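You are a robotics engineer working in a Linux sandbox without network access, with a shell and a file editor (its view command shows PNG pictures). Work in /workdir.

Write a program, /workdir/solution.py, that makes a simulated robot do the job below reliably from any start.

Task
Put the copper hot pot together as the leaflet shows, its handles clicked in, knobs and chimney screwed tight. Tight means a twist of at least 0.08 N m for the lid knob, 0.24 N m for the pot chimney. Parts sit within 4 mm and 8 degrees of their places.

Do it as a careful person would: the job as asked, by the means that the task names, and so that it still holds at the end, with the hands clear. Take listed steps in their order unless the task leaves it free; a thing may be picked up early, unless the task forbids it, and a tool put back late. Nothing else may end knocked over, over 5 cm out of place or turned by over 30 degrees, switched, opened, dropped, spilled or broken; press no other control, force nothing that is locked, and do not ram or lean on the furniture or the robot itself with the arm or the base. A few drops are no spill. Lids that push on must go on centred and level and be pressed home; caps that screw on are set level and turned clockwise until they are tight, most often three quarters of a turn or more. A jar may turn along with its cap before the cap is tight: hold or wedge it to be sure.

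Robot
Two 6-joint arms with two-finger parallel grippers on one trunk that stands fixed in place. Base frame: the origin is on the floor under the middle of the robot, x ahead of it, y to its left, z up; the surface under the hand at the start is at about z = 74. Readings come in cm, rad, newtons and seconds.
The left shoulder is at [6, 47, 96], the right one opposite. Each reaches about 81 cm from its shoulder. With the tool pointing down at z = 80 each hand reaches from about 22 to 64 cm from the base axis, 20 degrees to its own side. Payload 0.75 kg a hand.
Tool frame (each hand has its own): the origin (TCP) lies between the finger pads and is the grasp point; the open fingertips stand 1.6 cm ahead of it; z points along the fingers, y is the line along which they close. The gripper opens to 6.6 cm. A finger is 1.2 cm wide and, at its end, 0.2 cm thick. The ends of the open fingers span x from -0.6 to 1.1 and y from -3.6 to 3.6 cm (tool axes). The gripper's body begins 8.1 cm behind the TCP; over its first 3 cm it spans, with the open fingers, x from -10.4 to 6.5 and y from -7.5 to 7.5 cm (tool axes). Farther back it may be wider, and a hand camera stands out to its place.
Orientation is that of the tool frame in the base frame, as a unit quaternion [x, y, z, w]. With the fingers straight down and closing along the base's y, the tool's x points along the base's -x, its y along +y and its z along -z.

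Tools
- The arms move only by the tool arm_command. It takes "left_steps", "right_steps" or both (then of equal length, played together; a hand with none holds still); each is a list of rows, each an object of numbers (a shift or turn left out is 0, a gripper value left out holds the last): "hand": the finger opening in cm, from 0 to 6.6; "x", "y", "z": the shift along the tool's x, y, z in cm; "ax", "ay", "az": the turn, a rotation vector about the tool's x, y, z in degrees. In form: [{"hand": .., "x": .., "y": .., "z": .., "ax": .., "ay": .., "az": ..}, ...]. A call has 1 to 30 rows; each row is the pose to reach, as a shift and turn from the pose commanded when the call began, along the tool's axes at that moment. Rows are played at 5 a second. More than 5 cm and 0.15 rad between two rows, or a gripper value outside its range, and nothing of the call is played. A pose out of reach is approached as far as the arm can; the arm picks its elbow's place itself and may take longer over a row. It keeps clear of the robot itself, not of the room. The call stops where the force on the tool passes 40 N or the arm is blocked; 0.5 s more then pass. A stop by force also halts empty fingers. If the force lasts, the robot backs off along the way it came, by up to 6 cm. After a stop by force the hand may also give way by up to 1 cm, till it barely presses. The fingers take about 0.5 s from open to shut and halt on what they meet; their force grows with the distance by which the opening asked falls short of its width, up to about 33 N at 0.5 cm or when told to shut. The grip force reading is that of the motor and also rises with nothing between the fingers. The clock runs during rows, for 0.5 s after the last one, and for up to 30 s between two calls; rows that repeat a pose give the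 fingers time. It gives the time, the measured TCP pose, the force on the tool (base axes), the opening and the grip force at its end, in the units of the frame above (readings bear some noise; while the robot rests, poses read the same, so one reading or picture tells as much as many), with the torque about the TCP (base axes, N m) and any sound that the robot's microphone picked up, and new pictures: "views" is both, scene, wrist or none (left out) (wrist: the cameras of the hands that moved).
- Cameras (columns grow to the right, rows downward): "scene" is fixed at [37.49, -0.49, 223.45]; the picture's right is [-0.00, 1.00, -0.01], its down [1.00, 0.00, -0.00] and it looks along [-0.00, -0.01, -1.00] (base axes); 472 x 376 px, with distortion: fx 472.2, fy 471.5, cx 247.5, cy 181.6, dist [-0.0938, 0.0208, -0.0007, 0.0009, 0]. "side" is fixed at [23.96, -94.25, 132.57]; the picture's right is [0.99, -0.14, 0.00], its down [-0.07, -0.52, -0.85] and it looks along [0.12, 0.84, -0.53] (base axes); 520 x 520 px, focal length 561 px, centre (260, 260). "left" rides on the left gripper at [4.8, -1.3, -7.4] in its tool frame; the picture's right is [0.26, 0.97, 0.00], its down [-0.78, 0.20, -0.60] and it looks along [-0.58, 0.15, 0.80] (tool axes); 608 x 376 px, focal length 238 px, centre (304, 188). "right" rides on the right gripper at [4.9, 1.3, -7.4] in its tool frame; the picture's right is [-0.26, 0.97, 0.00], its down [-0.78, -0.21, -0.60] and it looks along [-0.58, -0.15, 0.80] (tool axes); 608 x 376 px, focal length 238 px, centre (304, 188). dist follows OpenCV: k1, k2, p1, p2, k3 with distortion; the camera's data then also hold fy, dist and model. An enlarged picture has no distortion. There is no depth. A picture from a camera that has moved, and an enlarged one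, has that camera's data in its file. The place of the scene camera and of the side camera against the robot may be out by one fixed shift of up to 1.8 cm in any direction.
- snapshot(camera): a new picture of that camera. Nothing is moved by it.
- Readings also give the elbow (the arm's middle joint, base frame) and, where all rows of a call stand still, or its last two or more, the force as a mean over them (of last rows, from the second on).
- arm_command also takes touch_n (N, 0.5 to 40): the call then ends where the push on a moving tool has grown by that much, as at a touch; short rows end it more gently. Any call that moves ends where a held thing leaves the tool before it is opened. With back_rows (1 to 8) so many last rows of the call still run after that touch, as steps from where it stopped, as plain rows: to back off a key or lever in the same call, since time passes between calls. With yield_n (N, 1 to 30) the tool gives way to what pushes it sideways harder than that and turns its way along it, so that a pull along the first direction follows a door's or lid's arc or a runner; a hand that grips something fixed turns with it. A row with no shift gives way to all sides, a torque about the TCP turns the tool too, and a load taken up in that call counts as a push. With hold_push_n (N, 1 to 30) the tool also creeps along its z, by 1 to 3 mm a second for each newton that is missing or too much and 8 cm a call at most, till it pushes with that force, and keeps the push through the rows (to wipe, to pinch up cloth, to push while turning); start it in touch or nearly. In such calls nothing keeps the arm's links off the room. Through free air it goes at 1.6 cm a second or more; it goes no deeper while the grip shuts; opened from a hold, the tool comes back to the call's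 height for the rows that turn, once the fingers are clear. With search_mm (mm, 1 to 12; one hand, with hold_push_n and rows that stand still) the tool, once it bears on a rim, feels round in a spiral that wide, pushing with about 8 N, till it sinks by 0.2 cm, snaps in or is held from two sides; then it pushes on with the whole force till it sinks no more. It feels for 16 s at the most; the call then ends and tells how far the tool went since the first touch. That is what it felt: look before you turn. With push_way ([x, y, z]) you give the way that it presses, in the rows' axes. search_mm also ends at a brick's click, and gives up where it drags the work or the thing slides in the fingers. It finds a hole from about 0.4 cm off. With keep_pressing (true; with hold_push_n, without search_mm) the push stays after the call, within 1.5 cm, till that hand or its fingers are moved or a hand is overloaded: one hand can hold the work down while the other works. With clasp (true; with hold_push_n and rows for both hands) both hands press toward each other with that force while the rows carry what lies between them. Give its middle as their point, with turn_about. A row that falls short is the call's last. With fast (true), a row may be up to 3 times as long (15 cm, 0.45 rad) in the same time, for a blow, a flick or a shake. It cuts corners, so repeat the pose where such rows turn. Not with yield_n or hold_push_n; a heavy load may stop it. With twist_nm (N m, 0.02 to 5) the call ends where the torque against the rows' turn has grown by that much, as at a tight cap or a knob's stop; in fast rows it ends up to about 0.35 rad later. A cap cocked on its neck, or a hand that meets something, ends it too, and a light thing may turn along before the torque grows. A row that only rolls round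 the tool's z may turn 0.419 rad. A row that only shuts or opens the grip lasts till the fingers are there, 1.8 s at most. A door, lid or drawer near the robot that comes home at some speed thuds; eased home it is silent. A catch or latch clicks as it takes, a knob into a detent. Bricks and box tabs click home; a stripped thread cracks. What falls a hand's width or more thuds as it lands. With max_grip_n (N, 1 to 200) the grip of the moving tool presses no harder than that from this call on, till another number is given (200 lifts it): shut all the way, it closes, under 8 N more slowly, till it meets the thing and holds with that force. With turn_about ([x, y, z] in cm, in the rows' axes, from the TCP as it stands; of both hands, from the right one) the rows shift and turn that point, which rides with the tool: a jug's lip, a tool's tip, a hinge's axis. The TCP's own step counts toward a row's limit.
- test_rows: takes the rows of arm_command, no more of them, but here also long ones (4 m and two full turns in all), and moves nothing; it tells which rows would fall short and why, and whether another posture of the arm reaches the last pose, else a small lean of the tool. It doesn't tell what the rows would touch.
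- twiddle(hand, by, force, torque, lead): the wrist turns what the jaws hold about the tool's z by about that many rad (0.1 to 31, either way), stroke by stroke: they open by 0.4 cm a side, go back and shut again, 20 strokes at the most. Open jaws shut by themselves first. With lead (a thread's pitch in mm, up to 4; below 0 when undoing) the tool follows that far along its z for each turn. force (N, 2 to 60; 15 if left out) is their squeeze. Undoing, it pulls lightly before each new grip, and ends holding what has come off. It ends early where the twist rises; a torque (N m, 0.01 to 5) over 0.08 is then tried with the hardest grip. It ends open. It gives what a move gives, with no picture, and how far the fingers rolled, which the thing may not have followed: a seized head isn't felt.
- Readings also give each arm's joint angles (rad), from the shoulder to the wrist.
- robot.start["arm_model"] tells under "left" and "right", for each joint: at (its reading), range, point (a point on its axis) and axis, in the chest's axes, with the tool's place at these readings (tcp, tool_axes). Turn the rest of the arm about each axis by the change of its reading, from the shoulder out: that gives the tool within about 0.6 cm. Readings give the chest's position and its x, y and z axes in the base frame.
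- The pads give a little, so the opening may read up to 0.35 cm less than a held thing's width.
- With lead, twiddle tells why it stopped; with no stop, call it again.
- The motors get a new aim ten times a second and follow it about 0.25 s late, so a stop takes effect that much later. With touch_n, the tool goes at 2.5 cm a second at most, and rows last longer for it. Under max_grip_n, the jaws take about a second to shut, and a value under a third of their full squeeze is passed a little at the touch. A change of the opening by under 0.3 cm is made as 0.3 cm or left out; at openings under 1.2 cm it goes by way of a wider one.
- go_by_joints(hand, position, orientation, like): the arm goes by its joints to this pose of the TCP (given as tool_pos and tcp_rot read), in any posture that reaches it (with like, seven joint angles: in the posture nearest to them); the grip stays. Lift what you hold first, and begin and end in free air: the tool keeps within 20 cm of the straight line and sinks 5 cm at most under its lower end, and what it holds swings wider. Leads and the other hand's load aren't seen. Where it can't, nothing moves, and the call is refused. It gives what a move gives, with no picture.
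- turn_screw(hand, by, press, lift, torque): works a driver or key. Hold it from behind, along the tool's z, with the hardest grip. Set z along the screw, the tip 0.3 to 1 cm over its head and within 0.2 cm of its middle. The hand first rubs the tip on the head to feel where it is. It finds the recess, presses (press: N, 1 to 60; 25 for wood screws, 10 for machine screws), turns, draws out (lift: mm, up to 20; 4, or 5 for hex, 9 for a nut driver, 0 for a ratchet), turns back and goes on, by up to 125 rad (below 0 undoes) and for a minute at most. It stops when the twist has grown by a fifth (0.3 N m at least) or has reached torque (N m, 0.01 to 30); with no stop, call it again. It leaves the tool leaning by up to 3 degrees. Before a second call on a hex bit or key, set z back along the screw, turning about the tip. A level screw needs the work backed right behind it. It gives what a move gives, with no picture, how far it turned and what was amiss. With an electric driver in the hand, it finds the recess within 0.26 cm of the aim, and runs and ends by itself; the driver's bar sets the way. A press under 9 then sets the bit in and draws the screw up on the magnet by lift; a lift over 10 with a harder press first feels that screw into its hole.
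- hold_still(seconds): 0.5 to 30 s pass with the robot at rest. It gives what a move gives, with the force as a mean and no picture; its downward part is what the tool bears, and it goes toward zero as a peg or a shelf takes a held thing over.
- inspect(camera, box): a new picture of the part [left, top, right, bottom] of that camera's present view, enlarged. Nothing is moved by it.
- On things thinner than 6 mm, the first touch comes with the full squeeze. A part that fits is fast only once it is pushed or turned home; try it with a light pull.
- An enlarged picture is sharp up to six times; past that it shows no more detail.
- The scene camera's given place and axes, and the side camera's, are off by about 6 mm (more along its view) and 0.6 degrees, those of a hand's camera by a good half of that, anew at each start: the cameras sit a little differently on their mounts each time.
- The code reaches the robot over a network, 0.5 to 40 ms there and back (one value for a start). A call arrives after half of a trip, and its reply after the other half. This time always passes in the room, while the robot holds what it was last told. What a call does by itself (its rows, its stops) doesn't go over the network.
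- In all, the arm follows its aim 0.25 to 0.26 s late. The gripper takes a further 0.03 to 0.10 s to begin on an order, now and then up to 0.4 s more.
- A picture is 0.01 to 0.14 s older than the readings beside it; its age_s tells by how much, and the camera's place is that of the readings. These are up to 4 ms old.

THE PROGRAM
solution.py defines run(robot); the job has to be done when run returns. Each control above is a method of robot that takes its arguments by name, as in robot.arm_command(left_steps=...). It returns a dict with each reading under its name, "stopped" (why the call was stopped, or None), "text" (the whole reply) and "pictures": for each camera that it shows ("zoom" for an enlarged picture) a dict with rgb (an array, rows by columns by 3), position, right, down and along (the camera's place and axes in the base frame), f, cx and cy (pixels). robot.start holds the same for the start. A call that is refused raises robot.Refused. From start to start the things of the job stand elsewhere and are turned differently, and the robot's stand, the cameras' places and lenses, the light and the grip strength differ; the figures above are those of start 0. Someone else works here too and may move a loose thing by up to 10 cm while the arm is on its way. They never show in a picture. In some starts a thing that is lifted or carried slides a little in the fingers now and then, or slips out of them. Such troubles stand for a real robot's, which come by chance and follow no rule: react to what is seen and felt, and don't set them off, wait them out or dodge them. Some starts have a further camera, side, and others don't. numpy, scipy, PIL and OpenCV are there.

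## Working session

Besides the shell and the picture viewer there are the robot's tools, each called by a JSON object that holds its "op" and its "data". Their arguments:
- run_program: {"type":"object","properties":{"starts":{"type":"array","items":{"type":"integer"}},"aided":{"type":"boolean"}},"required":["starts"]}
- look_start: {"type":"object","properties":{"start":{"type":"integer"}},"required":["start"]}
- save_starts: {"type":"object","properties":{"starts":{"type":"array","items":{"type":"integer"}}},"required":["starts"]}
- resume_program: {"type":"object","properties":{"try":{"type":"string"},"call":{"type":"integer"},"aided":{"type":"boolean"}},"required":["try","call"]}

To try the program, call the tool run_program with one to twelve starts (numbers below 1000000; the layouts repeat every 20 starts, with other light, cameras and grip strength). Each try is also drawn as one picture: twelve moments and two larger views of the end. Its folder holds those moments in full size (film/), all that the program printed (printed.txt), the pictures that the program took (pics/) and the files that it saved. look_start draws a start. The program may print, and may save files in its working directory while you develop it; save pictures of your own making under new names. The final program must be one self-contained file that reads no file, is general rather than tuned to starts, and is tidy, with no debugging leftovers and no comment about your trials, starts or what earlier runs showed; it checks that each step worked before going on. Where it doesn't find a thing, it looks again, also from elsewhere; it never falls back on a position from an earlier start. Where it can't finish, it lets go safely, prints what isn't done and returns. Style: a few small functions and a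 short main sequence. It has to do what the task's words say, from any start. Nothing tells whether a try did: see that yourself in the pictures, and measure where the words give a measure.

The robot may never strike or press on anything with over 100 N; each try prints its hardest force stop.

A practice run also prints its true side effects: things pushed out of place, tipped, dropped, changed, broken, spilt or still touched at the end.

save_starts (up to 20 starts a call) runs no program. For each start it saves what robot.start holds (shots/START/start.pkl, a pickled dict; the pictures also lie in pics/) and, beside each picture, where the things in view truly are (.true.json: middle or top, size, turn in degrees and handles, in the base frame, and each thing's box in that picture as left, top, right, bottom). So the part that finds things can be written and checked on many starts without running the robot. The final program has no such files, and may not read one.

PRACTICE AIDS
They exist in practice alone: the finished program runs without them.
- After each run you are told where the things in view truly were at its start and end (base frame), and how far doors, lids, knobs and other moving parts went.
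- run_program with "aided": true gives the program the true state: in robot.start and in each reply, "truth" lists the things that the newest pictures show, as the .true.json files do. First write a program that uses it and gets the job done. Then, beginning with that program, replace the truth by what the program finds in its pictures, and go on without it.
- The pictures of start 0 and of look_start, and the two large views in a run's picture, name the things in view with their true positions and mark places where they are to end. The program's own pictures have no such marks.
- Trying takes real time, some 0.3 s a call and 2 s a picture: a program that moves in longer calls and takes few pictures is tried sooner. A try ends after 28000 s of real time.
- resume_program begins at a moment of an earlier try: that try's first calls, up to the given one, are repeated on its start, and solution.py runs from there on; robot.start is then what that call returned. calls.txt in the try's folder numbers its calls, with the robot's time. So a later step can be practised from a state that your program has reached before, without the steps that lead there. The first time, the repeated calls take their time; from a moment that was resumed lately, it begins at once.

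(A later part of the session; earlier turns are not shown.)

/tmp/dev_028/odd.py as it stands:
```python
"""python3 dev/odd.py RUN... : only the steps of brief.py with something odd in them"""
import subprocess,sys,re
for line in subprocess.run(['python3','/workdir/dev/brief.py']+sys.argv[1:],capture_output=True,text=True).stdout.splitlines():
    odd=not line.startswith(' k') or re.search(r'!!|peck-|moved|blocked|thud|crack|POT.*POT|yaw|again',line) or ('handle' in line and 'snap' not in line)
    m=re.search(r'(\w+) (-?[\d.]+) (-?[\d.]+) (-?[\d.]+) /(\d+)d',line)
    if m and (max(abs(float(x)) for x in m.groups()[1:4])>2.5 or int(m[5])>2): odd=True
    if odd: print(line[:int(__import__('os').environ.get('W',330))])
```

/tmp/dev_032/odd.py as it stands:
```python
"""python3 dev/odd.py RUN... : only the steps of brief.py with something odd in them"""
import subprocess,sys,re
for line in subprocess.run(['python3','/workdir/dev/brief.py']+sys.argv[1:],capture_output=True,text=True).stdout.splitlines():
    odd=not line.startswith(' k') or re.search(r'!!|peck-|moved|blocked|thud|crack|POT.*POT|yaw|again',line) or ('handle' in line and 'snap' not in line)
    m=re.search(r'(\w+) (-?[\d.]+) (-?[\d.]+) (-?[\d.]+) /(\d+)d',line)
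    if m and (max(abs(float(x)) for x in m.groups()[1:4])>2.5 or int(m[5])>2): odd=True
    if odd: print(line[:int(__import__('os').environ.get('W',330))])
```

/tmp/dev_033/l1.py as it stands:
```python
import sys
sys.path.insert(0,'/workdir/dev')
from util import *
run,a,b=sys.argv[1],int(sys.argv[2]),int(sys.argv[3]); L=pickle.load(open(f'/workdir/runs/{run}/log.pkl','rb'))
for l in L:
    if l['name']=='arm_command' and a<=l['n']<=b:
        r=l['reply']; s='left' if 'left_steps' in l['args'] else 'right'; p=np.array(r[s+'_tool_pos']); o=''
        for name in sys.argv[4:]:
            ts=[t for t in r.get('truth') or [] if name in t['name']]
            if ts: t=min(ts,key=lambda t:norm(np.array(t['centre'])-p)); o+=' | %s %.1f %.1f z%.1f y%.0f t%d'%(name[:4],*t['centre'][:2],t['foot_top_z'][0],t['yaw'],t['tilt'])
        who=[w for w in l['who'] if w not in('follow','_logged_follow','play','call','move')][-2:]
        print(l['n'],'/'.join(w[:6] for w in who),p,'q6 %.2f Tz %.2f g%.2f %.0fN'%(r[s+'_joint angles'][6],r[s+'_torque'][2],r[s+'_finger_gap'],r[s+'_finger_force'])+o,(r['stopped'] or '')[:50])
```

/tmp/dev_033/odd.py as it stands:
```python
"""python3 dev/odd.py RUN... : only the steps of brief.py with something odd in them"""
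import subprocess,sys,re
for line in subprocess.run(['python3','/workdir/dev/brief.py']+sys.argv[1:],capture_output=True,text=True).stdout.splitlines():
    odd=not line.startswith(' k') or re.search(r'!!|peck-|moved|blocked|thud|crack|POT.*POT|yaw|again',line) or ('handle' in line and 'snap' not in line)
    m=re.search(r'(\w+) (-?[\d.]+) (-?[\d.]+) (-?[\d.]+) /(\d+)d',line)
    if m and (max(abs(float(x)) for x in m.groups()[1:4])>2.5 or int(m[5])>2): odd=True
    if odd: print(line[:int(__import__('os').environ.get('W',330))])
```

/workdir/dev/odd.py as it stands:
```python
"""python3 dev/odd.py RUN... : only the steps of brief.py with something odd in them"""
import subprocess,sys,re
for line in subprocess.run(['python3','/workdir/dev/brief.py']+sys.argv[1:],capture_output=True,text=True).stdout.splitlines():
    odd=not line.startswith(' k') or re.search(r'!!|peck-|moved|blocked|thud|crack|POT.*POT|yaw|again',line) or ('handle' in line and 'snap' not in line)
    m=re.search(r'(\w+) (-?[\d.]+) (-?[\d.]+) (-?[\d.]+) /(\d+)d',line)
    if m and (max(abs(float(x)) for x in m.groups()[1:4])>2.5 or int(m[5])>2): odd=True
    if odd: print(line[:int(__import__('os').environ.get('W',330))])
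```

View /workdir/pics/m.png

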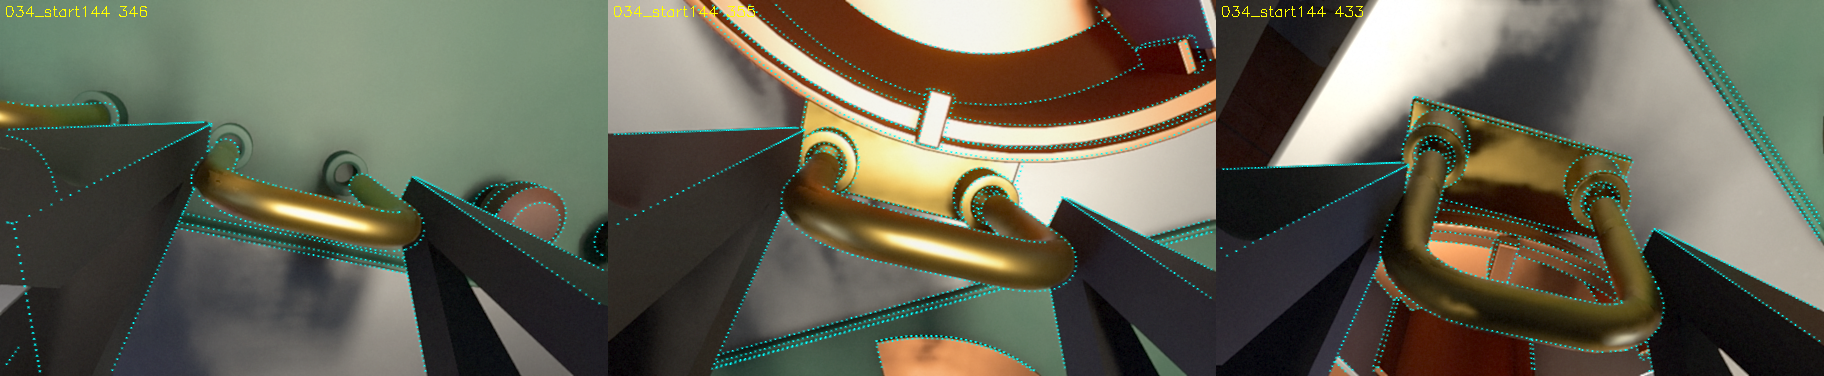

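{"op": "run_program", "data": {"starts": [162,170,171,172,173,175,176,178,161,164,174,179], "aided": true}}

```text
start 162: the program ran to its end; ended at 1503 s after 1162 calls; force stops 0; side effects: none; picture: runs/035_start162/film.png
truly, at the start (base frame, cm): copper hot pot middle [44.5, -13.0, 81.2], turned -90.0 degrees; ash pan middle [27.5, 11.5, 76.0], turned 180.0 degrees; fire grate middle [33.7, -33.1, 78.5], turned -87.0 degrees; charcoal stick middle [34.1, -42.1, 78.1], turned -87.0 degrees; broth divider middle [32.7, -54.3, 76.9], turned -87.0 degrees; broth divider middle [36.7, -54.1, 76.9], turned -87.0 degrees; broth divider middle [40.7, -54.0, 76.9], turned -87.0 degrees; broth divider middle [44.7, -53.8, 76.9], turned -87.0 degrees; half lid middle [37.5, 12.5, 75.9], turned -90.0 degrees; half lid middle [50.3, 12.5, 75.9], turned -90.0 degrees; draught pipe middle [55.3, -33.2, 76.9], turned -87.0 degrees; damper cap middle [52.7, -43.3, 76.1], turned -87.0 degrees; loop handle middle [42.0, 29.5, 77.3], turned -90.0 degrees; loop handle middle [51.0, 29.5, 77.3], turned -90.0 degrees; lid knob middle [27.0, 29.5, 75.7], turned -90.0 degrees; lid knob middle [33.0, 29.5, 75.7], turned -90.0 degrees
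truly, at the end (base frame, cm): copper hot pot middle [31.2, -13.4, 81.2], turned -158.0 degrees; ash pan middle [29.6, -9.3, 76.2], turned -158.0 degrees; fire grate middle [31.1, -13.4, 86.6], turned -67.0 degrees; charcoal stick middle [31.1, -13.4, 86.7], turned -70.0 degrees; broth divider middle [28.7, -19.2, 82.5], turned -113.0 degrees; broth divider middle [37.0, -15.9, 82.5], turned -23.0 degrees; broth divider middle [25.4, -10.9, 82.5], turned 157.0 degrees; broth divider middle [33.7, -7.6, 82.5], turned 66.0 degrees; half lid middle [29.2, -8.8, 87.0], turned -158.0 degrees; half lid middle [33.2, -18.0, 87.0], turned 22.0 degrees; draught pipe middle [31.2, -13.4, 96.3], turned -80.0 degrees; damper cap middle [31.2, -13.3, 99.8], turned -80.0 degrees; loop handle middle [20.6, -17.6, 86.5], turned 22.0 degrees; loop handle middle [41.8, -9.2, 86.5], turned -158.0 degrees; lid knob middle [33.7, -19.3, 88.5], turned 162.0 degrees; lid knob middle [28.6, -7.5, 88.5], turned -61.0 degrees
the hot pot is put together

start 170: the program ran to its end; ended at 1389 s after 1122 calls; force stops 0; side effects: none; picture: runs/035_start170/film.png
truly, at the start (base frame, cm): copper hot pot middle [52.7, 2.3, 81.2], turned -172.0 degrees; ash pan middle [32.5, 26.5, 76.0], turned 180.0 degrees; fire grate middle [37.6, -21.8, 78.5], turned -90.0 degrees; charcoal stick middle [37.7, -30.8, 78.1], turned -90.0 degrees; broth divider middle [35.8, -43.0, 76.9], turned -90.0 degrees; broth divider middle [39.8, -42.9, 76.9], turned -90.0 degrees; broth divider middle [43.8, -42.9, 76.9], turned -90.0 degrees; broth divider middle [47.8, -42.9, 76.9], turned -90.0 degrees; half lid middle [42.5, 27.5, 75.9], turned -90.0 degrees; half lid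 middle [55.3, 27.5, 75.9], turned -90.0 degrees; draught pipe middle [59.1, -22.7, 76.9], turned -90.0 degrees; damper cap middle [56.2, -32.7, 76.1], turned -90.0 degrees; loop handle middle [47.0, 44.5, 77.3], turned -90.0 degrees; loop handle middle [56.0, 44.5, 77.3], turned -90.0 degrees; lid knob middle [32.0, 44.5, 75.7], turned -90.0 degrees; lid knob middle [38.0, 44.5, 75.7], turned -90.0 degrees
truly, at the end (base frame, cm): copper hot pot middle [33.9, -2.6, 81.2], turned 30.0 degrees; ash pan middle [36.2, -6.4, 76.2], turned 30.0 degrees; fire grate middle [34.0, -2.6, 86.6], turned 120.0 degrees; charcoal stick middle [34.1, -2.5, 86.7], turned 90.0 degrees; broth divider middle [35.5, 3.5, 82.5], turned 75.0 degrees; broth divider middle [27.8, -1.0, 82.5], turned 165.0 degrees; broth divider middle [40.2, -4.2, 82.5], turned -15.0 degrees; broth divider middle [32.3, -8.7, 82.5], turned -105.0 degrees; half lid middle [36.5, -6.9, 87.0], turned 30.0 degrees; half lid middle [31.3, 1.8, 87.0], turned -149.0 degrees; draught pipe middle [34.0, -2.6, 96.3], turned -87.0 degrees; damper cap middle [34.0, -2.6, 99.8], turned -87.0 degrees; loop handle middle [43.8, 3.1, 86.5], turned -150.0 degrees; loop handle middle [24.1, -8.3, 86.5], turned 30.0 degrees; lid knob middle [37.2, -8.1, 88.5], turned 91.0 degrees; lid knob middle [30.6, 3.0, 88.5], turned -79.0 degrees
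the hot pot is put together

start 171: the program ran to its end; ended at 1356 s after 1038 calls; force stops 0; side effects: none; picture: runs/035_start171/film.png
truly, at the start (base frame, cm): copper hot pot middle [49.5, -8.0, 81.2], turned -90.0 degrees; ash pan middle [32.3, 16.8, 76.0], turned -177.0 degrees; fire grate middle [39.9, -28.0, 78.5], turned -100.0 degrees; charcoal stick middle [38.4, -36.9, 78.1], turned -100.0 degrees; broth divider middle [34.4, -48.5, 76.9], turned -100.0 degrees; broth divider middle [38.4, -49.2, 76.9], turned -100.0 degrees; broth divider middle [42.3, -49.8, 76.9], turned -100.0 degrees; broth divider middle [46.3, -50.5, 76.9], turned -100.0 degrees; half lid middle [42.2, 18.3, 75.9], turned -87.0 degrees; half lid middle [54.9, 19.0, 75.9], turned -87.0 degrees; draught pipe middle [61.0, -32.6, 76.9], turned -100.0 degrees; damper cap middle [56.3, -42.0, 76.1], turned -100.0 degrees; loop handle middle [45.8, 35.5, 77.3], turned -87.0 degrees; loop handle middle [54.8, 36.0, 77.3], turned -87.0 degrees; lid knob middle [30.8, 34.7, 75.7], turned -87.0 degrees; lid knob middle [36.8, 35.0, 75.7], turned -87.0 degrees
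truly, at the end (base frame, cm): copper hot pot middle [33.1, -7.5, 81.2], turned -151.0 degrees; ash pan middle [30.9, -3.6, 76.2], turned -151.0 degrees; fire grate middle [33.0, -7.5, 86.6], turned -76.0 degrees; charcoal stick middle [32.9, -7.6, 86.7], turned -76.0 degrees; broth divider middle [31.3, -13.5, 82.5], turned -106.0 degrees; broth divider middle [39.1, -9.2, 82.5], turned -16.0 degrees; broth divider middle [27.0, -5.8, 82.5], turned 164.0 degrees; broth divider middle [34.8, -1.4, 82.5], turned 74.0 degrees; half lid middle [30.6, -2.9, 87.0], turned -152.0 degrees; half lid middle [35.3, -12.0, 87.5], turned 25.0 degrees; draught pipe middle [33.1, -7.4, 96.9], turned -97.0 degrees; damper cap middle [33.1, -7.4, 100.4], turned -101.0 degrees; loop handle middle [23.1, -13.0, 86.5], turned 29.0 degrees; loop handle middle [43.0, -2.0, 86.5], turned -150.0 degrees; lid knob middle [36.0, -13.2, 89.1], turned 156.0 degrees; lid knob middle [30.0, -1.7, 88.5], turned -84.0 degrees
the hot pot is put together

start 172: the program ran to its end; ended at 1382 s after 1056 calls; force stops 0; side effects: none; picture: runs/035_start172/film.png
truly, at the start (base frame, cm): copper hot pot middle [44.5, -3.0, 81.2], turned -90.0 degrees; ash pan middle [27.5, 21.5, 76.0], turned -180.0 degrees; fire grate middle [33.8, -23.0, 78.5], turned -102.0 degrees; charcoal stick middle [32.0, -31.8, 78.1], turned -102.0 degrees; broth divider middle [27.5, -43.3, 76.9], turned -102.0 degrees; broth divider middle [31.5, -44.1, 76.9], turned -102.0 degrees; broth divider middle [35.4, -44.9, 76.9], turned -102.0 degrees; broth divider middle [39.3, -45.7, 76.9], turned -102.0 degrees; half lid middle [37.4, 22.5, 75.9], turned -90.0 degrees; half lid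 middle [50.2, 22.5, 75.9], turned -90.0 degrees; draught pipe middle [54.6, -28.3, 76.9], turned -102.0 degrees; damper cap middle [49.7, -37.5, 76.1], turned -102.0 degrees; loop handle middle [42.0, 39.5, 77.3], turned -90.0 degrees; loop handle middle [51.0, 39.5, 77.3], turned -90.0 degrees; lid knob middle [27.0, 39.5, 75.7], turned -90.0 degrees; lid knob middle [33.0, 39.5, 75.7], turned -90.0 degrees
truly, at the end (base frame, cm): copper hot pot middle [30.9, -2.6, 81.2], turned 27.0 degrees; ash pan middle [32.9, -6.6, 76.2], turned 27.0 degrees; fire grate middle [30.9, -2.6, 86.6], turned 101.0 degrees; charcoal stick middle [30.8, -2.6, 86.7], turned 87.0 degrees; broth divider middle [32.9, 3.4, 82.5], turned 72.0 degrees; broth divider middle [24.9, -0.7, 82.5], turned 162.0 degrees; broth divider middle [36.9, -4.6, 82.5], turned -18.0 degrees; broth divider middle [28.9, -8.6, 82.5], turned -108.0 degrees; half lid middle [33.1, -7.1, 87.0], turned 27.0 degrees; half lid middle [28.6, 1.9, 87.0], turned -154.0 degrees; draught pipe middle [31.0, -2.6, 96.3], turned -106.0 degrees; damper cap middle [31.0, -2.5, 99.8], turned -105.0 degrees; loop handle middle [41.1, 2.5, 86.5], turned -153.0 degrees; loop handle middle [20.7, -7.8, 86.5], turned 27.0 degrees; lid knob middle [33.8, -8.3, 88.5], turned 91.0 degrees; lid knob middle [28.0, 3.1, 88.5], turned -96.0 degrees
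the hot pot is put together

start 173: the program ran to its end; ended at 1435 s after 1127 calls; force stops 0; side effects: none; picture: runs/035_start173/film.png
truly, at the start (base frame, cm): copper hot pot middle [47.6, 2.0, 81.2], turned 3.0 degrees; ash pan middle [28.3, 26.7, 76.0], turned 179.0 degrees; fire grate middle [29.9, -19.4, 78.5], turned -90.0 degrees; charcoal stick middle [29.9, -28.4, 78.1], turned -90.0 degrees; broth divider middle [28.0, -40.5, 76.9], turned -90.0 degrees; broth divider middle [32.0, -40.5, 76.9], turned -90.0 degrees; broth divider middle [36.0, -40.5, 76.9], turned -90.0 degrees; broth divider middle [40.0, -40.5, 76.9], turned -90.0 degrees; half lid middle [38.3, 27.5, 75.9], turned -91.0 degrees; half lid middle [51.1, 27.3, 75.9], turned -91.0 degrees; draught pipe middle [51.4, -20.4, 76.9], turned -90.0 degrees; damper cap middle [48.4, -30.4, 76.1], turned -90.0 degrees; loop handle middle [43.2, 44.4, 77.3], turned -91.0 degrees; loop handle middle [52.2, 44.3, 77.3], turned -91.0 degrees; lid knob middle [28.2, 44.7, 75.7], turned -91.0 degrees; lid knob middle [34.2, 44.6, 75.7], turned -91.0 degrees
truly, at the end (base frame, cm): copper hot pot middle [32.0, -0.1, 81.2], turned -152.0 degrees; ash pan middle [29.8, 3.8, 76.2], turned -151.0 degrees; fire grate middle [32.0, 0.0, 86.6], turned -71.0 degrees; charcoal stick middle [32.1, 0.0, 86.7], turned -150.0 degrees; broth divider middle [30.1, -6.1, 82.5], turned -106.0 degrees; broth divider middle [38.1, -1.9, 82.5], turned -17.0 degrees; broth divider middle [25.9, 1.7, 82.5], turned 163.0 degrees; broth divider middle [33.8, 6.0, 82.5], turned 73.0 degrees; half lid middle [34.4, -4.4, 87.0], turned 29.0 degrees; half lid middle [29.6, 4.5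, 87.0], turned -153.0 degrees; draught pipe middle [31.9, 0.0, 96.3], turned -91.0 degrees; damper cap middle [31.9, 0.0, 99.8], turned -92.0 degrees; loop handle middle [21.9, -5.5, 86.5], turned 29.0 degrees; loop handle middle [42.0, 5.4, 86.5], turned 28.0 degrees; lid knob middle [35.0, -5.6, 88.5], turned 58.0 degrees; lid knob middle [28.9, 5.7, 88.5], turned -93.0 degrees
the hot pot is put together

start 175: the program ran to its end; ended at 1402 s after 1107 calls; force stops 0; side effects: none; picture: runs/035_start175/film.png
truly, at the start (base frame, cm): copper hot pot middle [49.5, 2.0, 81.2], turned -90.0 degrees; ash pan middle [32.5, 26.5, 76.0], turned 180.0 degrees; fire grate middle [39.0, -20.0, 78.5], turned -88.0 degrees; charcoal stick middle [39.3, -29.0, 78.1], turned -88.0 degrees; broth divider middle [37.7, -41.2, 76.9], turned -88.0 degrees; broth divider middle [41.7, -41.1, 76.9], turned -88.0 degrees; broth divider middle [45.7, -41.0, 76.9], turned -88.0 degrees; broth divider middle [49.7, -40.9, 76.9], turned -88.0 degrees; half lid middle [42.5, 27.5, 75.9], turned -90.0 degrees; half lid middle [55.3, 27.5, 75.9], turned -90.0 degrees; draught pipe middle [60.6, -20.4, 76.9], turned -88.0 degrees; damper cap middle [57.9, -30.5, 76.1], turned -88.0 degrees; loop handle middle [47.0, 44.5, 77.3], turned -90.0 degrees; loop handle middle [56.0, 44.5, 77.3], turned -90.0 degrees; lid knob middle [32.0, 44.5, 75.7], turned -90.0 degrees; lid knob middle [38.0, 44.5, 75.7], turned -90.0 degrees
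truly, at the end (base frame, cm): copper hot pot middle [34.0, -1.5, 81.2], turned 33.0 degrees; ash pan middle [36.3, -5.2, 76.2], turned 32.0 degrees; fire grate middle [34.0, -1.4, 86.6], turned 106.0 degrees; charcoal stick middle [34.0, -1.5, 86.7], turned 76.0 degrees; broth divider middle [35.3, 4.7, 82.5], turned 78.0 degrees; broth divider middle [27.8, -0.2, 82.5], turned 168.0 degrees; broth divider middle [40.1, -2.8, 82.5], turned -12.0 degrees; broth divider middle [32.6, -7.6, 82.5], turned -102.0 degrees; half lid middle [36.7, -5.7, 87.0], turned 33.0 degrees; half lid middle [31.3, 2.9, 87.0], turned -148.0 degrees; draught pipe middle [34.0, -1.4, 96.3], turned -80.0 degrees; damper cap middle [34.0, -1.4, 99.8], turned -86.0 degrees; loop handle middle [43.6, 4.6, 86.5], turned -147.0 degrees; loop handle middle [24.3, -7.6, 86.5], turned 33.0 degrees; lid knob middle [37.4, -6.9, 88.5], turned 95.0 degrees; lid knob middle [30.6, 4.0, 88.5], turned -86.0 degrees
the hot pot is put together

start 176: the program ran to its end; ended at 1471 s after 1127 calls; force stops 0; side effects: none; picture: runs/035_start176/film.png
truly, at the start (base frame, cm): copper hot pot middle [54.5, -3.0, 81.2], turned -90.0 degrees; ash pan middle [36.5, 20.5, 76.0], turned 5.0 degrees; fire grate middle [38.6, -23.2, 78.5], turned -87.0 degrees; charcoal stick middle [39.0, -32.2, 78.1], turned -87.0 degrees; broth divider middle [37.6, -44.4, 76.9], turned -87.0 degrees; broth divider middle [41.6, -44.2, 76.9], turned -87.0 degrees; broth divider middle [45.6, -44.0, 76.9], turned -87.0 degrees; broth divider middle [49.6, -43.8, 76.9], turned -87.0 degrees; half lid middle [45.8, 23.4, 75.9], turned -89.0 degrees; half lid middle [58.6, 23.6, 75.9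], turned -89.0 degrees; draught pipe middle [60.1, -23.2, 76.9], turned -87.0 degrees; damper cap middle [57.6, -33.3, 76.1], turned -87.0 degrees; loop handle middle [50.2, 40.4, 77.3], turned -89.0 degrees; loop handle middle [59.2, 40.6, 77.3], turned -89.0 degrees; lid knob middle [35.1, 40.2, 75.7], turned -89.0 degrees; lid knob middle [41.1, 40.3, 75.7], turned -89.0 degrees
truly, at the end (base frame, cm): copper hot pot middle [39.3, -3.7, 81.2], turned -148.0 degrees; ash pan middle [36.9, 0.0, 76.2], turned -148.0 degrees; fire grate middle [39.2, -3.8, 86.6], turned -73.0 degrees; charcoal stick middle [39.2, -3.9, 86.7], turned -104.0 degrees; broth divider middle [37.9, -9.9, 82.5], turned -103.0 degrees; broth divider middle [33.1, -2.4, 82.5], turned 167.0 degrees; broth divider middle [40.7, 2.4, 82.5], turned 77.0 degrees; half lid middle [36.6, 0.4, 87.0], turned -148.0 degrees; half lid middle [41.9, -8.0, 87.0], turned 32.0 degrees; draught pipe middle [39.3, -3.7, 96.3], turned -71.0 degrees; damper cap middle [39.3, -3.7, 99.8], turned -85.0 degrees; loop handle middle [29.6, -9.8, 86.5], turned 32.0 degrees; loop handle middle [49.0, 2.3, 86.5], turned -148.0 degrees; lid knob middle [42.6, -9.1, 88.5], turned 100.0 degrees; lid knob middle [35.9, 1.6, 88.5], turned -87.0 degrees; pot chimney middle [39.3, -3.7, 91.1], turned 92.0 degrees
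the hot pot is put together

start 178: the program ran to its end; ended at 1498 s after 1200 calls; force stops 0; side effects: none; picture: runs/035_start178/film.png
truly, at the start (base frame, cm): copper hot pot middle [49.5, 2.0, 81.2], turned -90.0 degrees; ash pan middle [31.4, 27.1, 76.0], turned -179.0 degrees; fire grate middle [40.2, -18.4, 78.5], turned -106.0 degrees; charcoal stick middle [37.6, -27.0, 78.1], turned -106.0 degrees; broth divider middle [32.3, -38.1, 76.9], turned -106.0 degrees; broth divider middle [36.2, -39.2, 76.9], turned -106.0 degrees; broth divider middle [40.0, -40.3, 76.9], turned -106.0 degrees; broth divider middle [43.9, -41.4, 76.9], turned -106.0 degrees; half lid middle [41.4, 28.3, 75.9], turned -89.0 degrees; half lid middle [54.2, 28.4, 75.9], turned -89.0 degrees; draught pipe middle [60.5, -25.3, 76.9], turned -106.0 degrees; damper cap middle [54.8, -34.1, 76.1], turned -106.0 degrees; loop handle middle [45.8, 45.3, 77.3], turned -89.0 degrees; loop handle middle [54.8, 45.4, 77.3], turned -89.0 degrees; lid knob middle [30.7, 45.1, 75.7], turned -89.0 degrees; lid knob middle [36.7, 45.2, 75.7], turned -89.0 degrees
truly, at the end (base frame, cm): copper hot pot middle [34.4, 1.0, 81.2], turned 123.0 degrees; ash pan middle [38.2, 3.4, 76.2], turned 123.0 degrees; fire grate middle [34.4, 1.0, 86.6], turned -176.0 degrees; charcoal stick middle [34.3, 0.9, 86.7], turned -177.0 degrees; broth divider middle [28.3, 2.3, 82.5], turned 168.0 degrees; broth divider middle [33.1, -5.2, 82.5], turned -102.0 degrees; broth divider middle [35.8, 7.2, 82.5], turned 78.0 degrees; broth divider middle [40.8, -0.3, 82.5], turned -12.0 degrees; half lid middle [30.1, -1.6, 87.0], turned -57.0 degrees; half lid middle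 [38.6, 3.9, 87.0], turned 124.0 degrees; draught pipe middle [34.5, 1.0, 96.3], turned -102.0 degrees; damper cap middle [34.5, 1.1, 99.8], turned -103.0 degrees; loop handle middle [40.7, -8.5, 86.5], turned 123.0 degrees; loop handle middle [28.2, 10.6, 86.5], turned -57.0 degrees; lid knob middle [39.8, 4.6, 88.5], turned -79.0 degrees; lid knob middle [29.0, -2.4, 88.5], turned -85.0 degrees
the hot pot is put together

start 161: the program ran to its end; ended at 1457 s after 1175 calls; force stops 0; side effects: none; picture: runs/035_start161/film.png
truly, at the start (base frame, cm): copper hot pot middle [49.5, -8.0, 81.2], turned -90.0 degrees; ash pan middle [32.9, 17.7, 76.0], turned 178.0 degrees; fire grate middle [39.9, -28.4, 78.5], turned -105.0 degrees; charcoal stick middle [37.6, -37.1, 78.1], turned -105.0 degrees; broth divider middle [32.5, -48.3, 76.9], turned -105.0 degrees; broth divider middle [36.4, -49.3, 76.9], turned -105.0 degrees; broth divider middle [40.3, -50.4, 76.9], turned -105.0 degrees; broth divider middle [44.1, -51.4, 76.9], turned -105.0 degrees; half lid middle [42.9, 18.2, 75.9], turned -92.0 degrees; half lid middle [55.7, 17.7, 75.9], turned -92.0 degrees; draught pipe middle [60.4, -34.9, 76.9], turned -105.0 degrees; damper cap middle [54.9, -43.8, 76.1], turned -105.0 degrees; loop handle middle [48.2, 35.0, 77.3], turned -92.0 degrees; loop handle middle [57.2, 34.6, 77.3], turned -92.0 degrees; lid knob middle [33.2, 35.7, 75.7], turned -92.0 degrees; lid knob middle [39.2, 35.4, 75.7], turned -92.0 degrees
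truly, at the end (base frame, cm): copper hot pot middle [33.1, -6.8, 81.2], turned -156.0 degrees; ash pan middle [31.2, -2.8, 76.2], turned -156.0 degrees; fire grate middle [33.0, -6.9, 86.6], turned -83.0 degrees; charcoal stick middle [32.9, -6.9, 86.7], turned -82.0 degrees; broth divider middle [30.8, -12.7, 82.5], turned -111.0 degrees; broth divider middle [39.0, -9.0, 82.5], turned -21.0 degrees; broth divider middle [27.1, -4.6, 82.5], turned 159.0 degrees; broth divider middle [35.3, -0.9, 82.5], turned 69.0 degrees; half lid middle [31.0, -2.0, 87.0], turned -156.0 degrees; half lid middle [35.0, -11.5, 87.0], turned 23.0 degrees; draught pipe middle [33.1, -6.7, 96.3], turned -110.0 degrees; damper cap middle [33.2, -6.8, 99.8], turned -110.0 degrees; loop handle middle [22.6, -11.4, 86.5], turned 24.0 degrees; loop handle middle [43.5, -2.2, 86.5], turned -156.0 degrees; lid knob middle [35.6, -12.7, 88.5], turned 69.0 degrees; lid knob middle [30.4, -0.8, 88.5], turned -85.0 degrees
the hot pot is put together

start 164: the program ran to its end; ended at 1404 s after 1107 calls; force stops 0; side effects: none; picture: runs/035_start164/film.png
truly, at the start (base frame, cm): copper hot pot middle [44.5, -3.0, 81.2], turned -90.0 degrees; ash pan middle [27.1, 22.7, 76.0], turned -13.0 degrees; fire grate middle [34.3, -26.3, 78.5], turned -94.0 degrees; charcoal stick middle [33.7, -35.3, 78.1], turned -94.0 degrees; broth divider middle [30.9, -47.2, 76.9], turned -94.0 degrees; broth divider middle [34.8, -47.5, 76.9], turned -94.0 degrees; broth divider middle [38.8, -47.8, 76.9], turned -94.0 degrees; broth divider middle [42.8, -48.0, 76.9], turned -94.0 degrees; half lid middle [37.1, 23.5, 75.9], turned -92.0 degrees; half lid middle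 [49.9, 23.0, 75.9], turned -92.0 degrees; draught pipe middle [55.6, -28.7, 76.9], turned -94.0 degrees; damper cap middle [52.0, -38.5, 76.1], turned -94.0 degrees; loop handle middle [42.4, 40.3, 77.3], turned -92.0 degrees; loop handle middle [51.4, 40.0, 77.3], turned -92.0 degrees; lid knob middle [27.4, 41.0, 75.7], turned -92.0 degrees; lid knob middle [33.4, 40.7, 75.7], turned -92.0 degrees
truly, at the end (base frame, cm): copper hot pot middle [30.9, -4.6, 81.2], turned 27.0 degrees; ash pan middle [32.9, -8.6, 76.2], turned 27.0 degrees; fire grate middle [30.9, -4.6, 86.6], turned 100.0 degrees; charcoal stick middle [30.9, -4.7, 86.7], turned 101.0 degrees; broth divider middle [32.9, 1.4, 82.5], turned 72.0 degrees; broth divider middle [24.9, -2.7, 82.5], turned 162.0 degrees; broth divider middle [36.9, -6.6, 82.5], turned -18.0 degrees; broth divider middle [29.0, -10.6, 82.5], turned -108.0 degrees; half lid middle [33.3, -9.1, 87.0], turned 27.0 degrees; half lid middle [28.6, 0.0, 87.0], turned -153.0 degrees; draught pipe middle [30.9, -4.6, 96.3], turned -98.0 degrees; damper cap middle [31.0, -4.5, 99.8], turned -96.0 degrees; loop handle middle [41.1, 0.6, 86.5], turned -153.0 degrees; loop handle middle [20.7, -9.8, 86.5], turned 27.0 degrees; lid knob middle [33.9, -10.3, 88.5], turned 95.0 degrees; lid knob middle [28.0, 1.2, 88.5], turned -92.0 degrees
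the hot pot is put together

start 174: the program ran to its end; ended at 1443 s after 1166 calls; force stops 0; side effects: none; picture: runs/035_start174/film.png
truly, at the start (base frame, cm): copper hot pot middle [46.2, 2.0, 81.2], turned -174.0 degrees; ash pan middle [32.5, 26.5, 76.0], turned 180.0 degrees; fire grate middle [38.5, -19.3, 78.5], turned -85.0 degrees; charcoal stick middle [39.3, -28.2, 78.1], turned -85.0 degrees; broth divider middle [38.3, -40.5, 76.9], turned -85.0 degrees; broth divider middle [42.3, -40.1, 76.9], turned -85.0 degrees; broth divider middle [46.3, -39.8, 76.9], turned -85.0 degrees; broth divider middle [50.3, -39.5, 76.9], turned -85.0 degrees; half lid middle [42.5, 27.5, 75.9], turned -90.0 degrees; half lid middle [55.3, 27.5, 75.9], turned -90.0 degrees; draught pipe middle [60.0, -18.5, 76.9], turned -85.0 degrees; damper cap middle [57.9, -28.7, 76.1], turned -85.0 degrees; loop handle middle [47.0, 44.5, 77.3], turned -90.0 degrees; loop handle middle [56.0, 44.5, 77.3], turned -90.0 degrees; lid knob middle [32.0, 44.5, 75.7], turned -90.0 degrees; lid knob middle [38.0, 44.5, 75.7], turned -90.0 degrees
truly, at the end (base frame, cm): copper hot pot middle [35.3, -0.6, 81.2], turned -149.0 degrees; ash pan middle [33.0, 3.2, 76.2], turned -150.0 degrees; fire grate middle [35.2, -0.6, 86.6], turned -74.0 degrees; charcoal stick middle [35.2, -0.6, 86.7], turned -89.0 degrees; broth divider middle [33.7, -6.7, 82.5], turned -104.0 degrees; broth divider middle [41.4, -2.1, 82.5], turned -14.0 degrees; broth divider middle [29.0, 1.0, 82.5], turned 166.0 degrees; broth divider middle [36.9, 5.5, 82.5], turned 76.0 degrees; half lid middle [37.9, -5.0, 87.0], turned 30.0 degrees; half lid middle [32.6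, 3.8, 87.0], turned -148.0 degrees; draught pipe middle [35.3, -0.5, 96.3], turned -85.0 degrees; damper cap middle [35.3, -0.4, 99.8], turned -83.0 degrees; loop handle middle [45.1, 5.3, 86.5], turned -149.0 degrees; loop handle middle [25.5, -6.4, 86.5], turned 31.0 degrees; lid knob middle [38.6, -6.1, 88.5], turned 97.0 degrees; lid knob middle [31.9, 5.0, 88.5], turned -90.0 degrees
the hot pot is put together

start 179: the program ran to its end; ended at 740 s after 510 calls; force stops 1, the hardest at 40 N; side effects: none; picture: runs/035_start179/film.png
truly, at the start (base frame, cm): copper hot pot middle [44.4, 1.4, 81.2], turned -3.0 degrees; ash pan middle [31.5, 26.0, 76.0], turned -178.0 degrees; fire grate middle [33.5, -20.1, 78.5], turned -91.0 degrees; charcoal stick middle [33.4, -29.1, 78.1], turned -91.0 degrees; broth divider middle [31.2, -41.1, 76.9], turned -91.0 degrees; broth divider middle [35.2, -41.2, 76.9], turned -91.0 degrees; broth divider middle [39.2, -41.3, 76.9], turned -91.0 degrees; broth divider middle [43.2, -41.3, 76.9], turned -91.0 degrees; half lid middle [41.4, 27.3, 75.9], turned -88.0 degrees; half lid middle [54.2, 27.8, 75.9], turned -88.0 degrees; draught pipe middle [55.0, -21.4, 76.9], turned -91.0 degrees; damper cap middle [51.9, -31.4, 76.1], turned -91.0 degrees; loop handle middle [45.4, 44.5, 77.3], turned -88.0 degrees; loop handle middle [54.4, 44.8, 77.3], turned -88.0 degrees; lid knob middle [30.3, 43.9, 75.7], turned -88.0 degrees; lid knob middle [36.3, 44.2, 75.7], turned -88.0 degrees
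truly, at the end (base frame, cm): copper hot pot middle [32.8, -1.0, 81.2], turned -151.0 degrees; ash pan middle [30.7, 2.8, 76.2], turned -151.0 degrees; fire grate middle [32.8, -1.0, 86.6], turned -61.0 degrees; charcoal stick middle [32.8, -1.0, 86.7], turned -91.0 degrees; broth divider middle [31.2, -41.1, 76.9], turned -91.0 degrees; broth divider middle [39.2, -2.9, 82.5], turned -16.0 degrees; broth divider middle [26.4, 0.8, 82.5], turned 164.0 degrees; half lid middle [41.4, 27.3, 75.9], turned -88.0 degrees; half lid middle [54.2, 27.8, 75.9], turned -88.0 degrees; draught pipe middle [55.0, -21.4, 76.9], turned -91.0 degrees; damper cap middle [51.9, -31.4, 76.1], turned -91.0 degrees; loop handle middle [38.5, 1.8, 81.8], turned -172.0 degrees; loop handle middle [54.3, 44.8, 77.3], turned -88.0 degrees; lid knob middle [30.3, 43.9, 75.7], turned -88.0 degrees; lid knob middle [36.3, 44.2, 75.7], turned -88.0 degrees; pot chimney middle [44.0, -21.2, 78.1], turned -91.0 degrees
trouble: the pot is not where it should be
trouble: the right arm stopped: stopped in row 6 (right hand): the held thing left the tool; the commanded pose is now the measured one
trouble: the divider is far off its way
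trouble: the divider is far off its way
trouble: the fingers closed to 0.00 cm on the divider
trouble: the left arm stopped: stopped in row 6 (left hand): the force on the tool passed its limit at 40 N (the readings are from after the stop); the commanded pose is now the measured one
trouble: the fingers closed to 0.00 cm on the divider
given up: it was tried several times
not done: divider, handle, handle, lid, lid, knob, knob, chimney, pipe, cap
```

```bash
cd /workdir; W=600 python3 dev/odd.py $(ls runs | grep ^035)
```

```text
035_start161 
 k3@162 t246 moved@165 divider 0.5 1.3 -0.0 0.1 -0.3 2.0 peck+(0.27) divider -0.6 -0.0 -0.0 /0d 
 k4@197 t292 peck-(4.20) peck-(3.74) peck-(3.60) peck+(0.03) divider 0.2 0.1 -0.0 /0d 
 k6@299 t415 POT peck-(4.28) peck-(4.26) peck-(4.20) peck-(3.96) moved@425 divider -0.0 0.0 0.4 -0.1 0.4 -2.4 peck-(3.01) peck+(0.16) divider -0.1 0.4 -0.0 /0d 
 k11@680 t897 moved@693 knob 0.2 0.0 -0.1 0.8 1.8 0.6 peck+(0.12) S0.05 S0.07 S0.04 T(0.02 0.03 0.11 0.15) knob 0.0 -1.1 -0.1 /0d 
 k13@994 t1248 moved@1011 chimney 0.0 0.0 -0.6 0.0 -0.2 -0.7 peck+(0.64) S0.11 S0.10 T(0.05 0.02 0.27 0.31) chimney 1.0 1.0 -0.1 /0d 
035_start162 
 k4@194 t290 peck-(0.48) peck+(0.21) divider -0.1 0.5 -0.0 /0d 
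 k7@348 t496 POT peck-(1.28) peck-(1.15) peck+(0.14) snap@439 10.0N0.3 handle 0.2 -0.8 -0.1 /0d 
 k13@975 t1289 moved@991 chimney 0.2 0.1 -0.6 0.6 -1.2 0.7 peck+(0.77) S0.12 S0.07 T(0.01 0.09 0.38 0.39) chimney -0.3 0.2 0.0 /0d 
035_start164 
 k2@125 t208 peck-(6.59) peck+(0.05) charcoal -0.7 -0.2 0.2 /0d 
 k4@202 t305 peck-(4.24) peck-(4.22) peck-(3.91) peck+(-0.35) divider -1.4 0.5 -0.0 /0d 
 k5@279 t389 peck-(4.14) peck+(-0.16) divider 0.3 0.4 -0.0 /0d 
 k7@396 t544 moved@404 handle 0.2 0.5 -0.0 0.1 -0.1 0.3 peck+(0.07) snap@441 10.0N0.3 handle 0.2 0.3 -0.1 /0d 
 k12@755 t996 POT moved@802 knob 0.1 0.6 -0.1 0.1 -0.0 2.0 peck+(0.08) S0.02 S0.03 S0.06 T(-0.02 0.04 0.11 0.15) knob -0.5 0.7 -0.1 /0d 
035_start170 
 k4@182 t270 peck-(4.26) peck-(4.17) peck-(3.95) peck+(-0.27) divider -0.9 0.1 -0.0 /0d 
 k7@370 t502 peck-(1.19) peck-(0.91) peck+(0.32) snap@445 7.0N0.0 handle 0.1 0.1 -0.1 /0d 
 k10@558 t738 moved@573 lid 0.0 0.1 -0.7 2.5 0.1 -0.4 peck+(0.21) lid -0.7 -0.1 0.1 /0d 
035_start171 
 k7@331 t473 POT peck-(1.05) peck+(0.11) snap@412 10.0N0.3 handle -0.1 0.0 -0.1 /0d 
 k9@506 t700 peck-(0.70) peck+(0.14) lid 0.7 0.1 0.1 /0d 
 k12@679 t916 POT POT peck+(0.10) S0.05 S0.03 S0.04 T(-0.02 0.06 0.11 0.15) knob 0.1 0.3 -0.2 /0d 
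 k15@988 t1295 peck-(0.47) peck-(0.46) peck+(0.44) cap 0.3 1.1 0.1 /0d
035_start172 
035_start173 
 k0@18 t56 POT POT pan 0.5 -0.3 -0.0 /0d 
 k12@709 t948 POT yaw42 yaw-41 POT peck+(0.13) S0.03 S0.06 S0.04 T(0.07 0.05 0.20 0.19) knob 0.5 0.1 -0.1 /0d 
035_start174 
 k2@122 t186 peck-(7.81) peck-(7.77) peck+(0.04) charcoal -1.2 1.6 0.2 /0d 
 k4@214 t298 peck-(4.24) peck-(3.79) peck+(-0.08) divider 0.2 -0.3 -0.0 /0d 
 k5@282 t375 moved@286 divider 0.2 -1.1 -0.1 0.1 -0.3 1.5 POT peck+(-0.10) divider -0.0 -0.4 -0.0 /0d 
 k7@406 t543 peck-(1.19) peck+(0.23) snap@457 13.0N0.0 handle 0.1 -0.2 -0.1 /0d 
 k9@545 t724 peck-(0.41) peck+(0.15) lid -0.1 0.6 -0.0 /0d 
035_start175 
 k7@354 t496 peck-(1.12) peck+(0.04) snap@414 7.0N0.0 handle 0.1 0.2 -0.0 /0d 
035_start176 
 k0@18 t54 POT POT pan -0.5 -0.8 -0.0 /0d 
035_start178 
 k0@18 t54 POT POT blocked pan -0.3 -0.7 -0.0 /0d 
 k1@144 t210 peck-(5.84) peck-(5.83) peck-(5.96) peck-(6.01) peck+(0.00) grate 1.1 -0.5 0.1 /0d 
 k7@519 t696 peck-(1.16) peck+(0.04) snap@574 10.0N0.3 handle 0.1 -1.1 -0.2 /0d 
035_start179 
 k0@18 t56 POT !!46 the pot is not where it should be!! again pot 0.55 by 3.9 4.4 again pan 0.75 by 0.1 0.1 POT pan 0.5 -0.6 -0.0 /0d 
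 k1@130 t210 !!144 the right arm stopped: stopped in row 6 (right hand): the held thing l!! again pot 0.62 by -0.1 0.0 again grate 0.44 by -0.1 -0.1 stance 0.59 0.50 z-0.0 t0 peck+(0.01) grate 0.2 0.5 -0.0 /0d 
 k4@259 t384 moved@289 divider -0.5 0.4 0.0 7.7 9.5 0.5 peck-(4.27) peck+(-0.11) divider 0.3 0.4 -0.0 /0d 
 k6@347 t496 POT moved@407 divider 0.5 2.5 0.9 39.2 -10.7 6.7 peck-(5.94) !!409 the divider is far off its way!! again pot 0.47 by -0.0 0.0 peck-(1.55) peck-(1.53) moved@458 divider -0.9 -2.5 -0.8 -27.9 11.4 2.5 !!458 the divider is far off its way!! again pot 0.48 by 0.0 0.0 again divider 0.73 by 8.5 11.4 stance 0.59 0.51 0.52 z-0.0 t0 !!478 the fingers closed to 0.00 cm on the divider!! again pot 0.48 by -0.0 -0.1 again divider 0.72 by -3.2 -0.5 !!487 the left arm stopped: stopped in row 6 (left hand): the force on the t!! again pot 0.49 by 0.0 0.0 again divider 0.80 by 8.7 -2.5 stance 0.55 
```

```bash
cd /workdir; python3 dev/brief.py 035_start171 | sed -n '10,14p' | cut -c1-300; python3 dev/pecks.py 035_start171 440 600 'half lid'; python3 dev/l1.py 035_start179 392 420 'divider' | cut -c1-140; python3 dev/est.py 035_start179 380 460 divider
```

```text
 k8@416 t581 POT peck+(0.12) snap@502 7.0N0.0 handle -0.3 -0.0 -0.1 /0d 
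 k9@506 t700 peck-(0.70) peck+(0.14) lid 0.7 0.1 0.1 /0d 
 k10@554 t756 POT peck+(0.24) lid -0.1 0.4 0.0 /0d 
 k11@618 t843 peck+(0.36) T(-0.01 0.07 0.15 0.13) knob -0.6 1.6 -0.1 /0d 
 k12@679 t916 POT POT peck+(0.10) S0.05 S0.03 S0.04 T(-0.02 0.06 0.11 0.15) knob 0.1 0.3 -0.2 /0d 
489 peck 0.12 est [-19.64  18.81] z0.51 yaw-23.3 tilt [ 0.44 -0.13] ag 0.88 | true [-19.58  19.07] z[0.4 3.5] yaw -24 t0 potT0
505 placed 0.00 est [-19.66  18.81] z0.52 yaw-23.2 tilt [ 0.43 -0.1 ] ag 0.00 | true [-19.58  19.07] z[0.4 3.5] yaw -24 t0 potT0
532 peck 0.70 est [-0.11 -5.17] z11.99 yaw-0.4 tilt [0.15 1.1 ] ag 0.63 | true [-0.17 -5.19] z[11.5 15.3] yaw -2 t2 potT0
548 peck 0.14 est [ 0.06 -5.04] z11.60 yaw0.0 tilt [0.12 0.12] ag 0.68 | true [-0.13 -5.1 ] z[11.5 14.6] yaw -1 t0 potT0
553 placed 0.00 est [ 0.04 -5.03] z11.49 yaw-0.3 tilt [-0.01  0.07] ag 0.70 | true [-0.13 -5.1 ] z[11.5 14.6] yaw -1 t0 potT0
392 line_u/reach [34.52  5.02 90.22] q6 -0.86 Tz -0.04 g0.38 30N | divi 26.4 0.9 z80.0 y164 t0 
393 line_u/reach [34.64  4.89 90.15] q6 -0.85 Tz -0.05 g0.38 30N | divi 39.2 -2.9 z80.0 y-16 t0 
394 line_u/reach [34.41  4.81 89.97] q6 -0.86 Tz -0.01 g0.38 30N | divi 26.4 0.9 z80.0 y164 t0 
396 line_u/reach [34.33  4.87 89.98] q6 -0.86 Tz -0.02 g0.38 30N | divi 26.4 0.9 z80.0 y164 t0 
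397 line_u/reach [34.33  4.88 89.98] q6 -0.86 Tz 0.00 g0.38 30N | divi 26.4 0.9 z80.0 y164 t0 
398 line_u/reach [34.36  4.87 89.98] q6 -0.85 Tz 0.02 g0.38 31N | divi 26.4 0.9 z80.0 y164 t0 
400 line_u/reach [34.44  4.93 89.99] q6 -0.85 Tz 0.09 g0.38 30N | divi 26.4 0.9 z80.0 y164 t0 
401 line_u/reach [34.46  4.93 89.98] q6 -0.86 Tz 0.06 g0.36 30N | divi 26.4 0.9 z80.0 y164 t0 
402 line_u/reach [34.43  4.98 89.99] q6 -0.86 Tz -0.04 g0.36 30N | divi 26.4 0.9 z80.0 y164 t0 
403 line_u/reach [34.52  4.94 89.95] q6 -0.85 Tz -0.01 g0.36 30N | divi 39.2 -2.8 z80.0 y-16 t0 
404 line_u/reach [34.51  4.96 89.96] q6 -0.85 Tz -0.01 g0.36 30N | divi 39.2 -2.8 z80.0 y-16 t0 
406 lower_/sinks [34.43  4.55 89.49] q6 -0.86 Tz 0.00 g0.36 30N | divi 39.2 -2.8 z80.0 y-16 t0 
408 bring_/lower_ [34.4   4.6  89.54] q6 -0.85 Tz 0.01 g0.36 30N | divi 26.4 0.9 z80.0 y164 t0 
410 park/travel [34.63  4.99 95.69] q6 -0.84 Tz 0.01 g0.36 30N | divi 39.2 -2.8 z80.0 y-16 t0 
411 park/travel [ 11.4   26.97 104.92] q6 -0.23 Tz -0.07 g0.36 30N | divi 26.4 0.9 z80.0 y164 t0 
413 lower_/travel [34.52  5.86 97.06] q6 -1.56 Tz 0.13 g0.34 31N | divi 26.4 0.9 z80.0 y164 t0 
414 lower_/travel [34.39  5.96 91.89] q6 -1.69 Tz -0.17 g0.34 30N | divi 26.4 0.9 z80.0 y164 t0 
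416 lower_/reach [34.68  5.97 90.12] q6 -1.75 Tz -0.22 g0.36 30N | divi 26.4 0.9 z80.0 y164 t0 
417 lower_/reach [34.72  6.01 90.04] q6 -1.75 Tz -0.05 g0.36 30N | divi 26.4 0.9 z80.0 y164 t0 
419 line_u/reach [34.84  5.99 89.65] q6 -1.77 Tz -0.05 g0.32 30N | divi 39.2 -2.8 z80.0 y-16 t0 
420 line_u/reach [34.73  5.98 89.62] q6 -1.78 Tz -0.03 g0.29 30N | divi 26.4 0.9 z80.0 y164 t0 
380 fetch/take/look tray ag 0.25 err [216.5 423.6 -56.3] others [-1.2 -1.3] yaw 4/164 tilt 0/0
385 fetch/lift/look left ag 0.23 err [207.5 427.1 -25.8] others [-1.6 -0.7] yaw 3/164 tilt 1/0
388 bring_i/lower_i/look left ag 0.27 err [ 63.7 -65.5  70.9] others [-1.3  0.6] yaw 74/164 tilt 1/0
391 bring_i/lower_i/look left ag 0.20 err [ 64.1 -64.4  53.9] others [-1.3  0.4] yaw 74/164 tilt 0/0
395 lower_i/line_up/look left ag 0.28 err [ 61.  -65.2  50.9] others [-1.3  0.2] yaw 74/164 tilt 1/0
399 lower_i/line_up/look left ag 0.31 err [ 61.2 -65.1  50.9] others [-1.3  0.2] yaw 74/164 tilt 0/0
405 lower_i/line_up/look left ag 0.27 err [ 62.4 -66.1  51.2] others [-1.3  0.2] yaw 74/164 tilt 0/0
407 bring_i/lower_i/look left ag 0.31 err [ 60.5 -74.   48.8] others [-1.2  0.5] yaw 81/164 tilt 39/0
409 bring_i/lower_i/look left ag 0.33 err [ 60.4 -74.1  49.4] others [-1.2  0.4] yaw 81/164 tilt 40/0
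412 recover/find_ag/views_o left ag -0.21 err [289.3 119.  204.1] others [-1.5  0.6] yaw 97/164 tilt 40/0
415 bring_i/lower_i/look left ag 0.48 err [ 66.7 -65.8  73.5] others [-1.3  0. ] yaw 74/164 tilt 1/0
418 bring_i/lower_i/look left ag 0.31 err [69.  63.7 54.9] others [-1.5  0.1] yaw 74/-16 tilt 1/0
422 lower_i/line_up/look left ag 0.29 err [69.  63.1 51.1] others [-1.5 -0. ] yaw 74/-16 tilt 0/0
426 lower_i/line_up/look left ag 0.23 err [ 60.9 -64.5  51. ] others [-1.5 -0. ] yaw 74/164 tilt 0/0
432 lower_i/line_up/look left ag 0.24 err [ 62.  -63.6  50.2] others [-1.5 -0. ] yaw 73/164 tilt 0/0
437 bring_i/lower_i/look left ag 0.09 err [66.  64.9 14.3] others [-1.2 -0.1] yaw 73/-16 tilt 2/0
439 bring_i/lower_i/look left ag 0.24 err [ 66.1 -64.   45.7] others [-1.2  0.2] yaw 73/164 tilt 1/0
443 lower_i/line_up/look left ag 0.14 err [ 64.7 -64.4  49.2] others [-1.5 -0. ] yaw 74/164 tilt 0/0
447 lower_i/line_up/look left ag 0.13 err [ 64.6 -65.   49.8] others [-1.5 -0. ] yaw 74/164 tilt 0/0
451 lower_i/line_up/look left ag 0.18 err [ 65.4 -65.3  50. ] others [-1.5 -0. ] yaw 74/164 tilt 0/0
456 bring_i/lower_i/look left ag 0.17 err [61.2 65.9 13.8] others [-1.  -0.1] yaw 73/-16 tilt 2/0
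458 bring_i/lower_i/look left ag 0.33 err [50.9 63.4 39.8] others [-1.   0.2] yaw 76/-16 tilt 32/0
```

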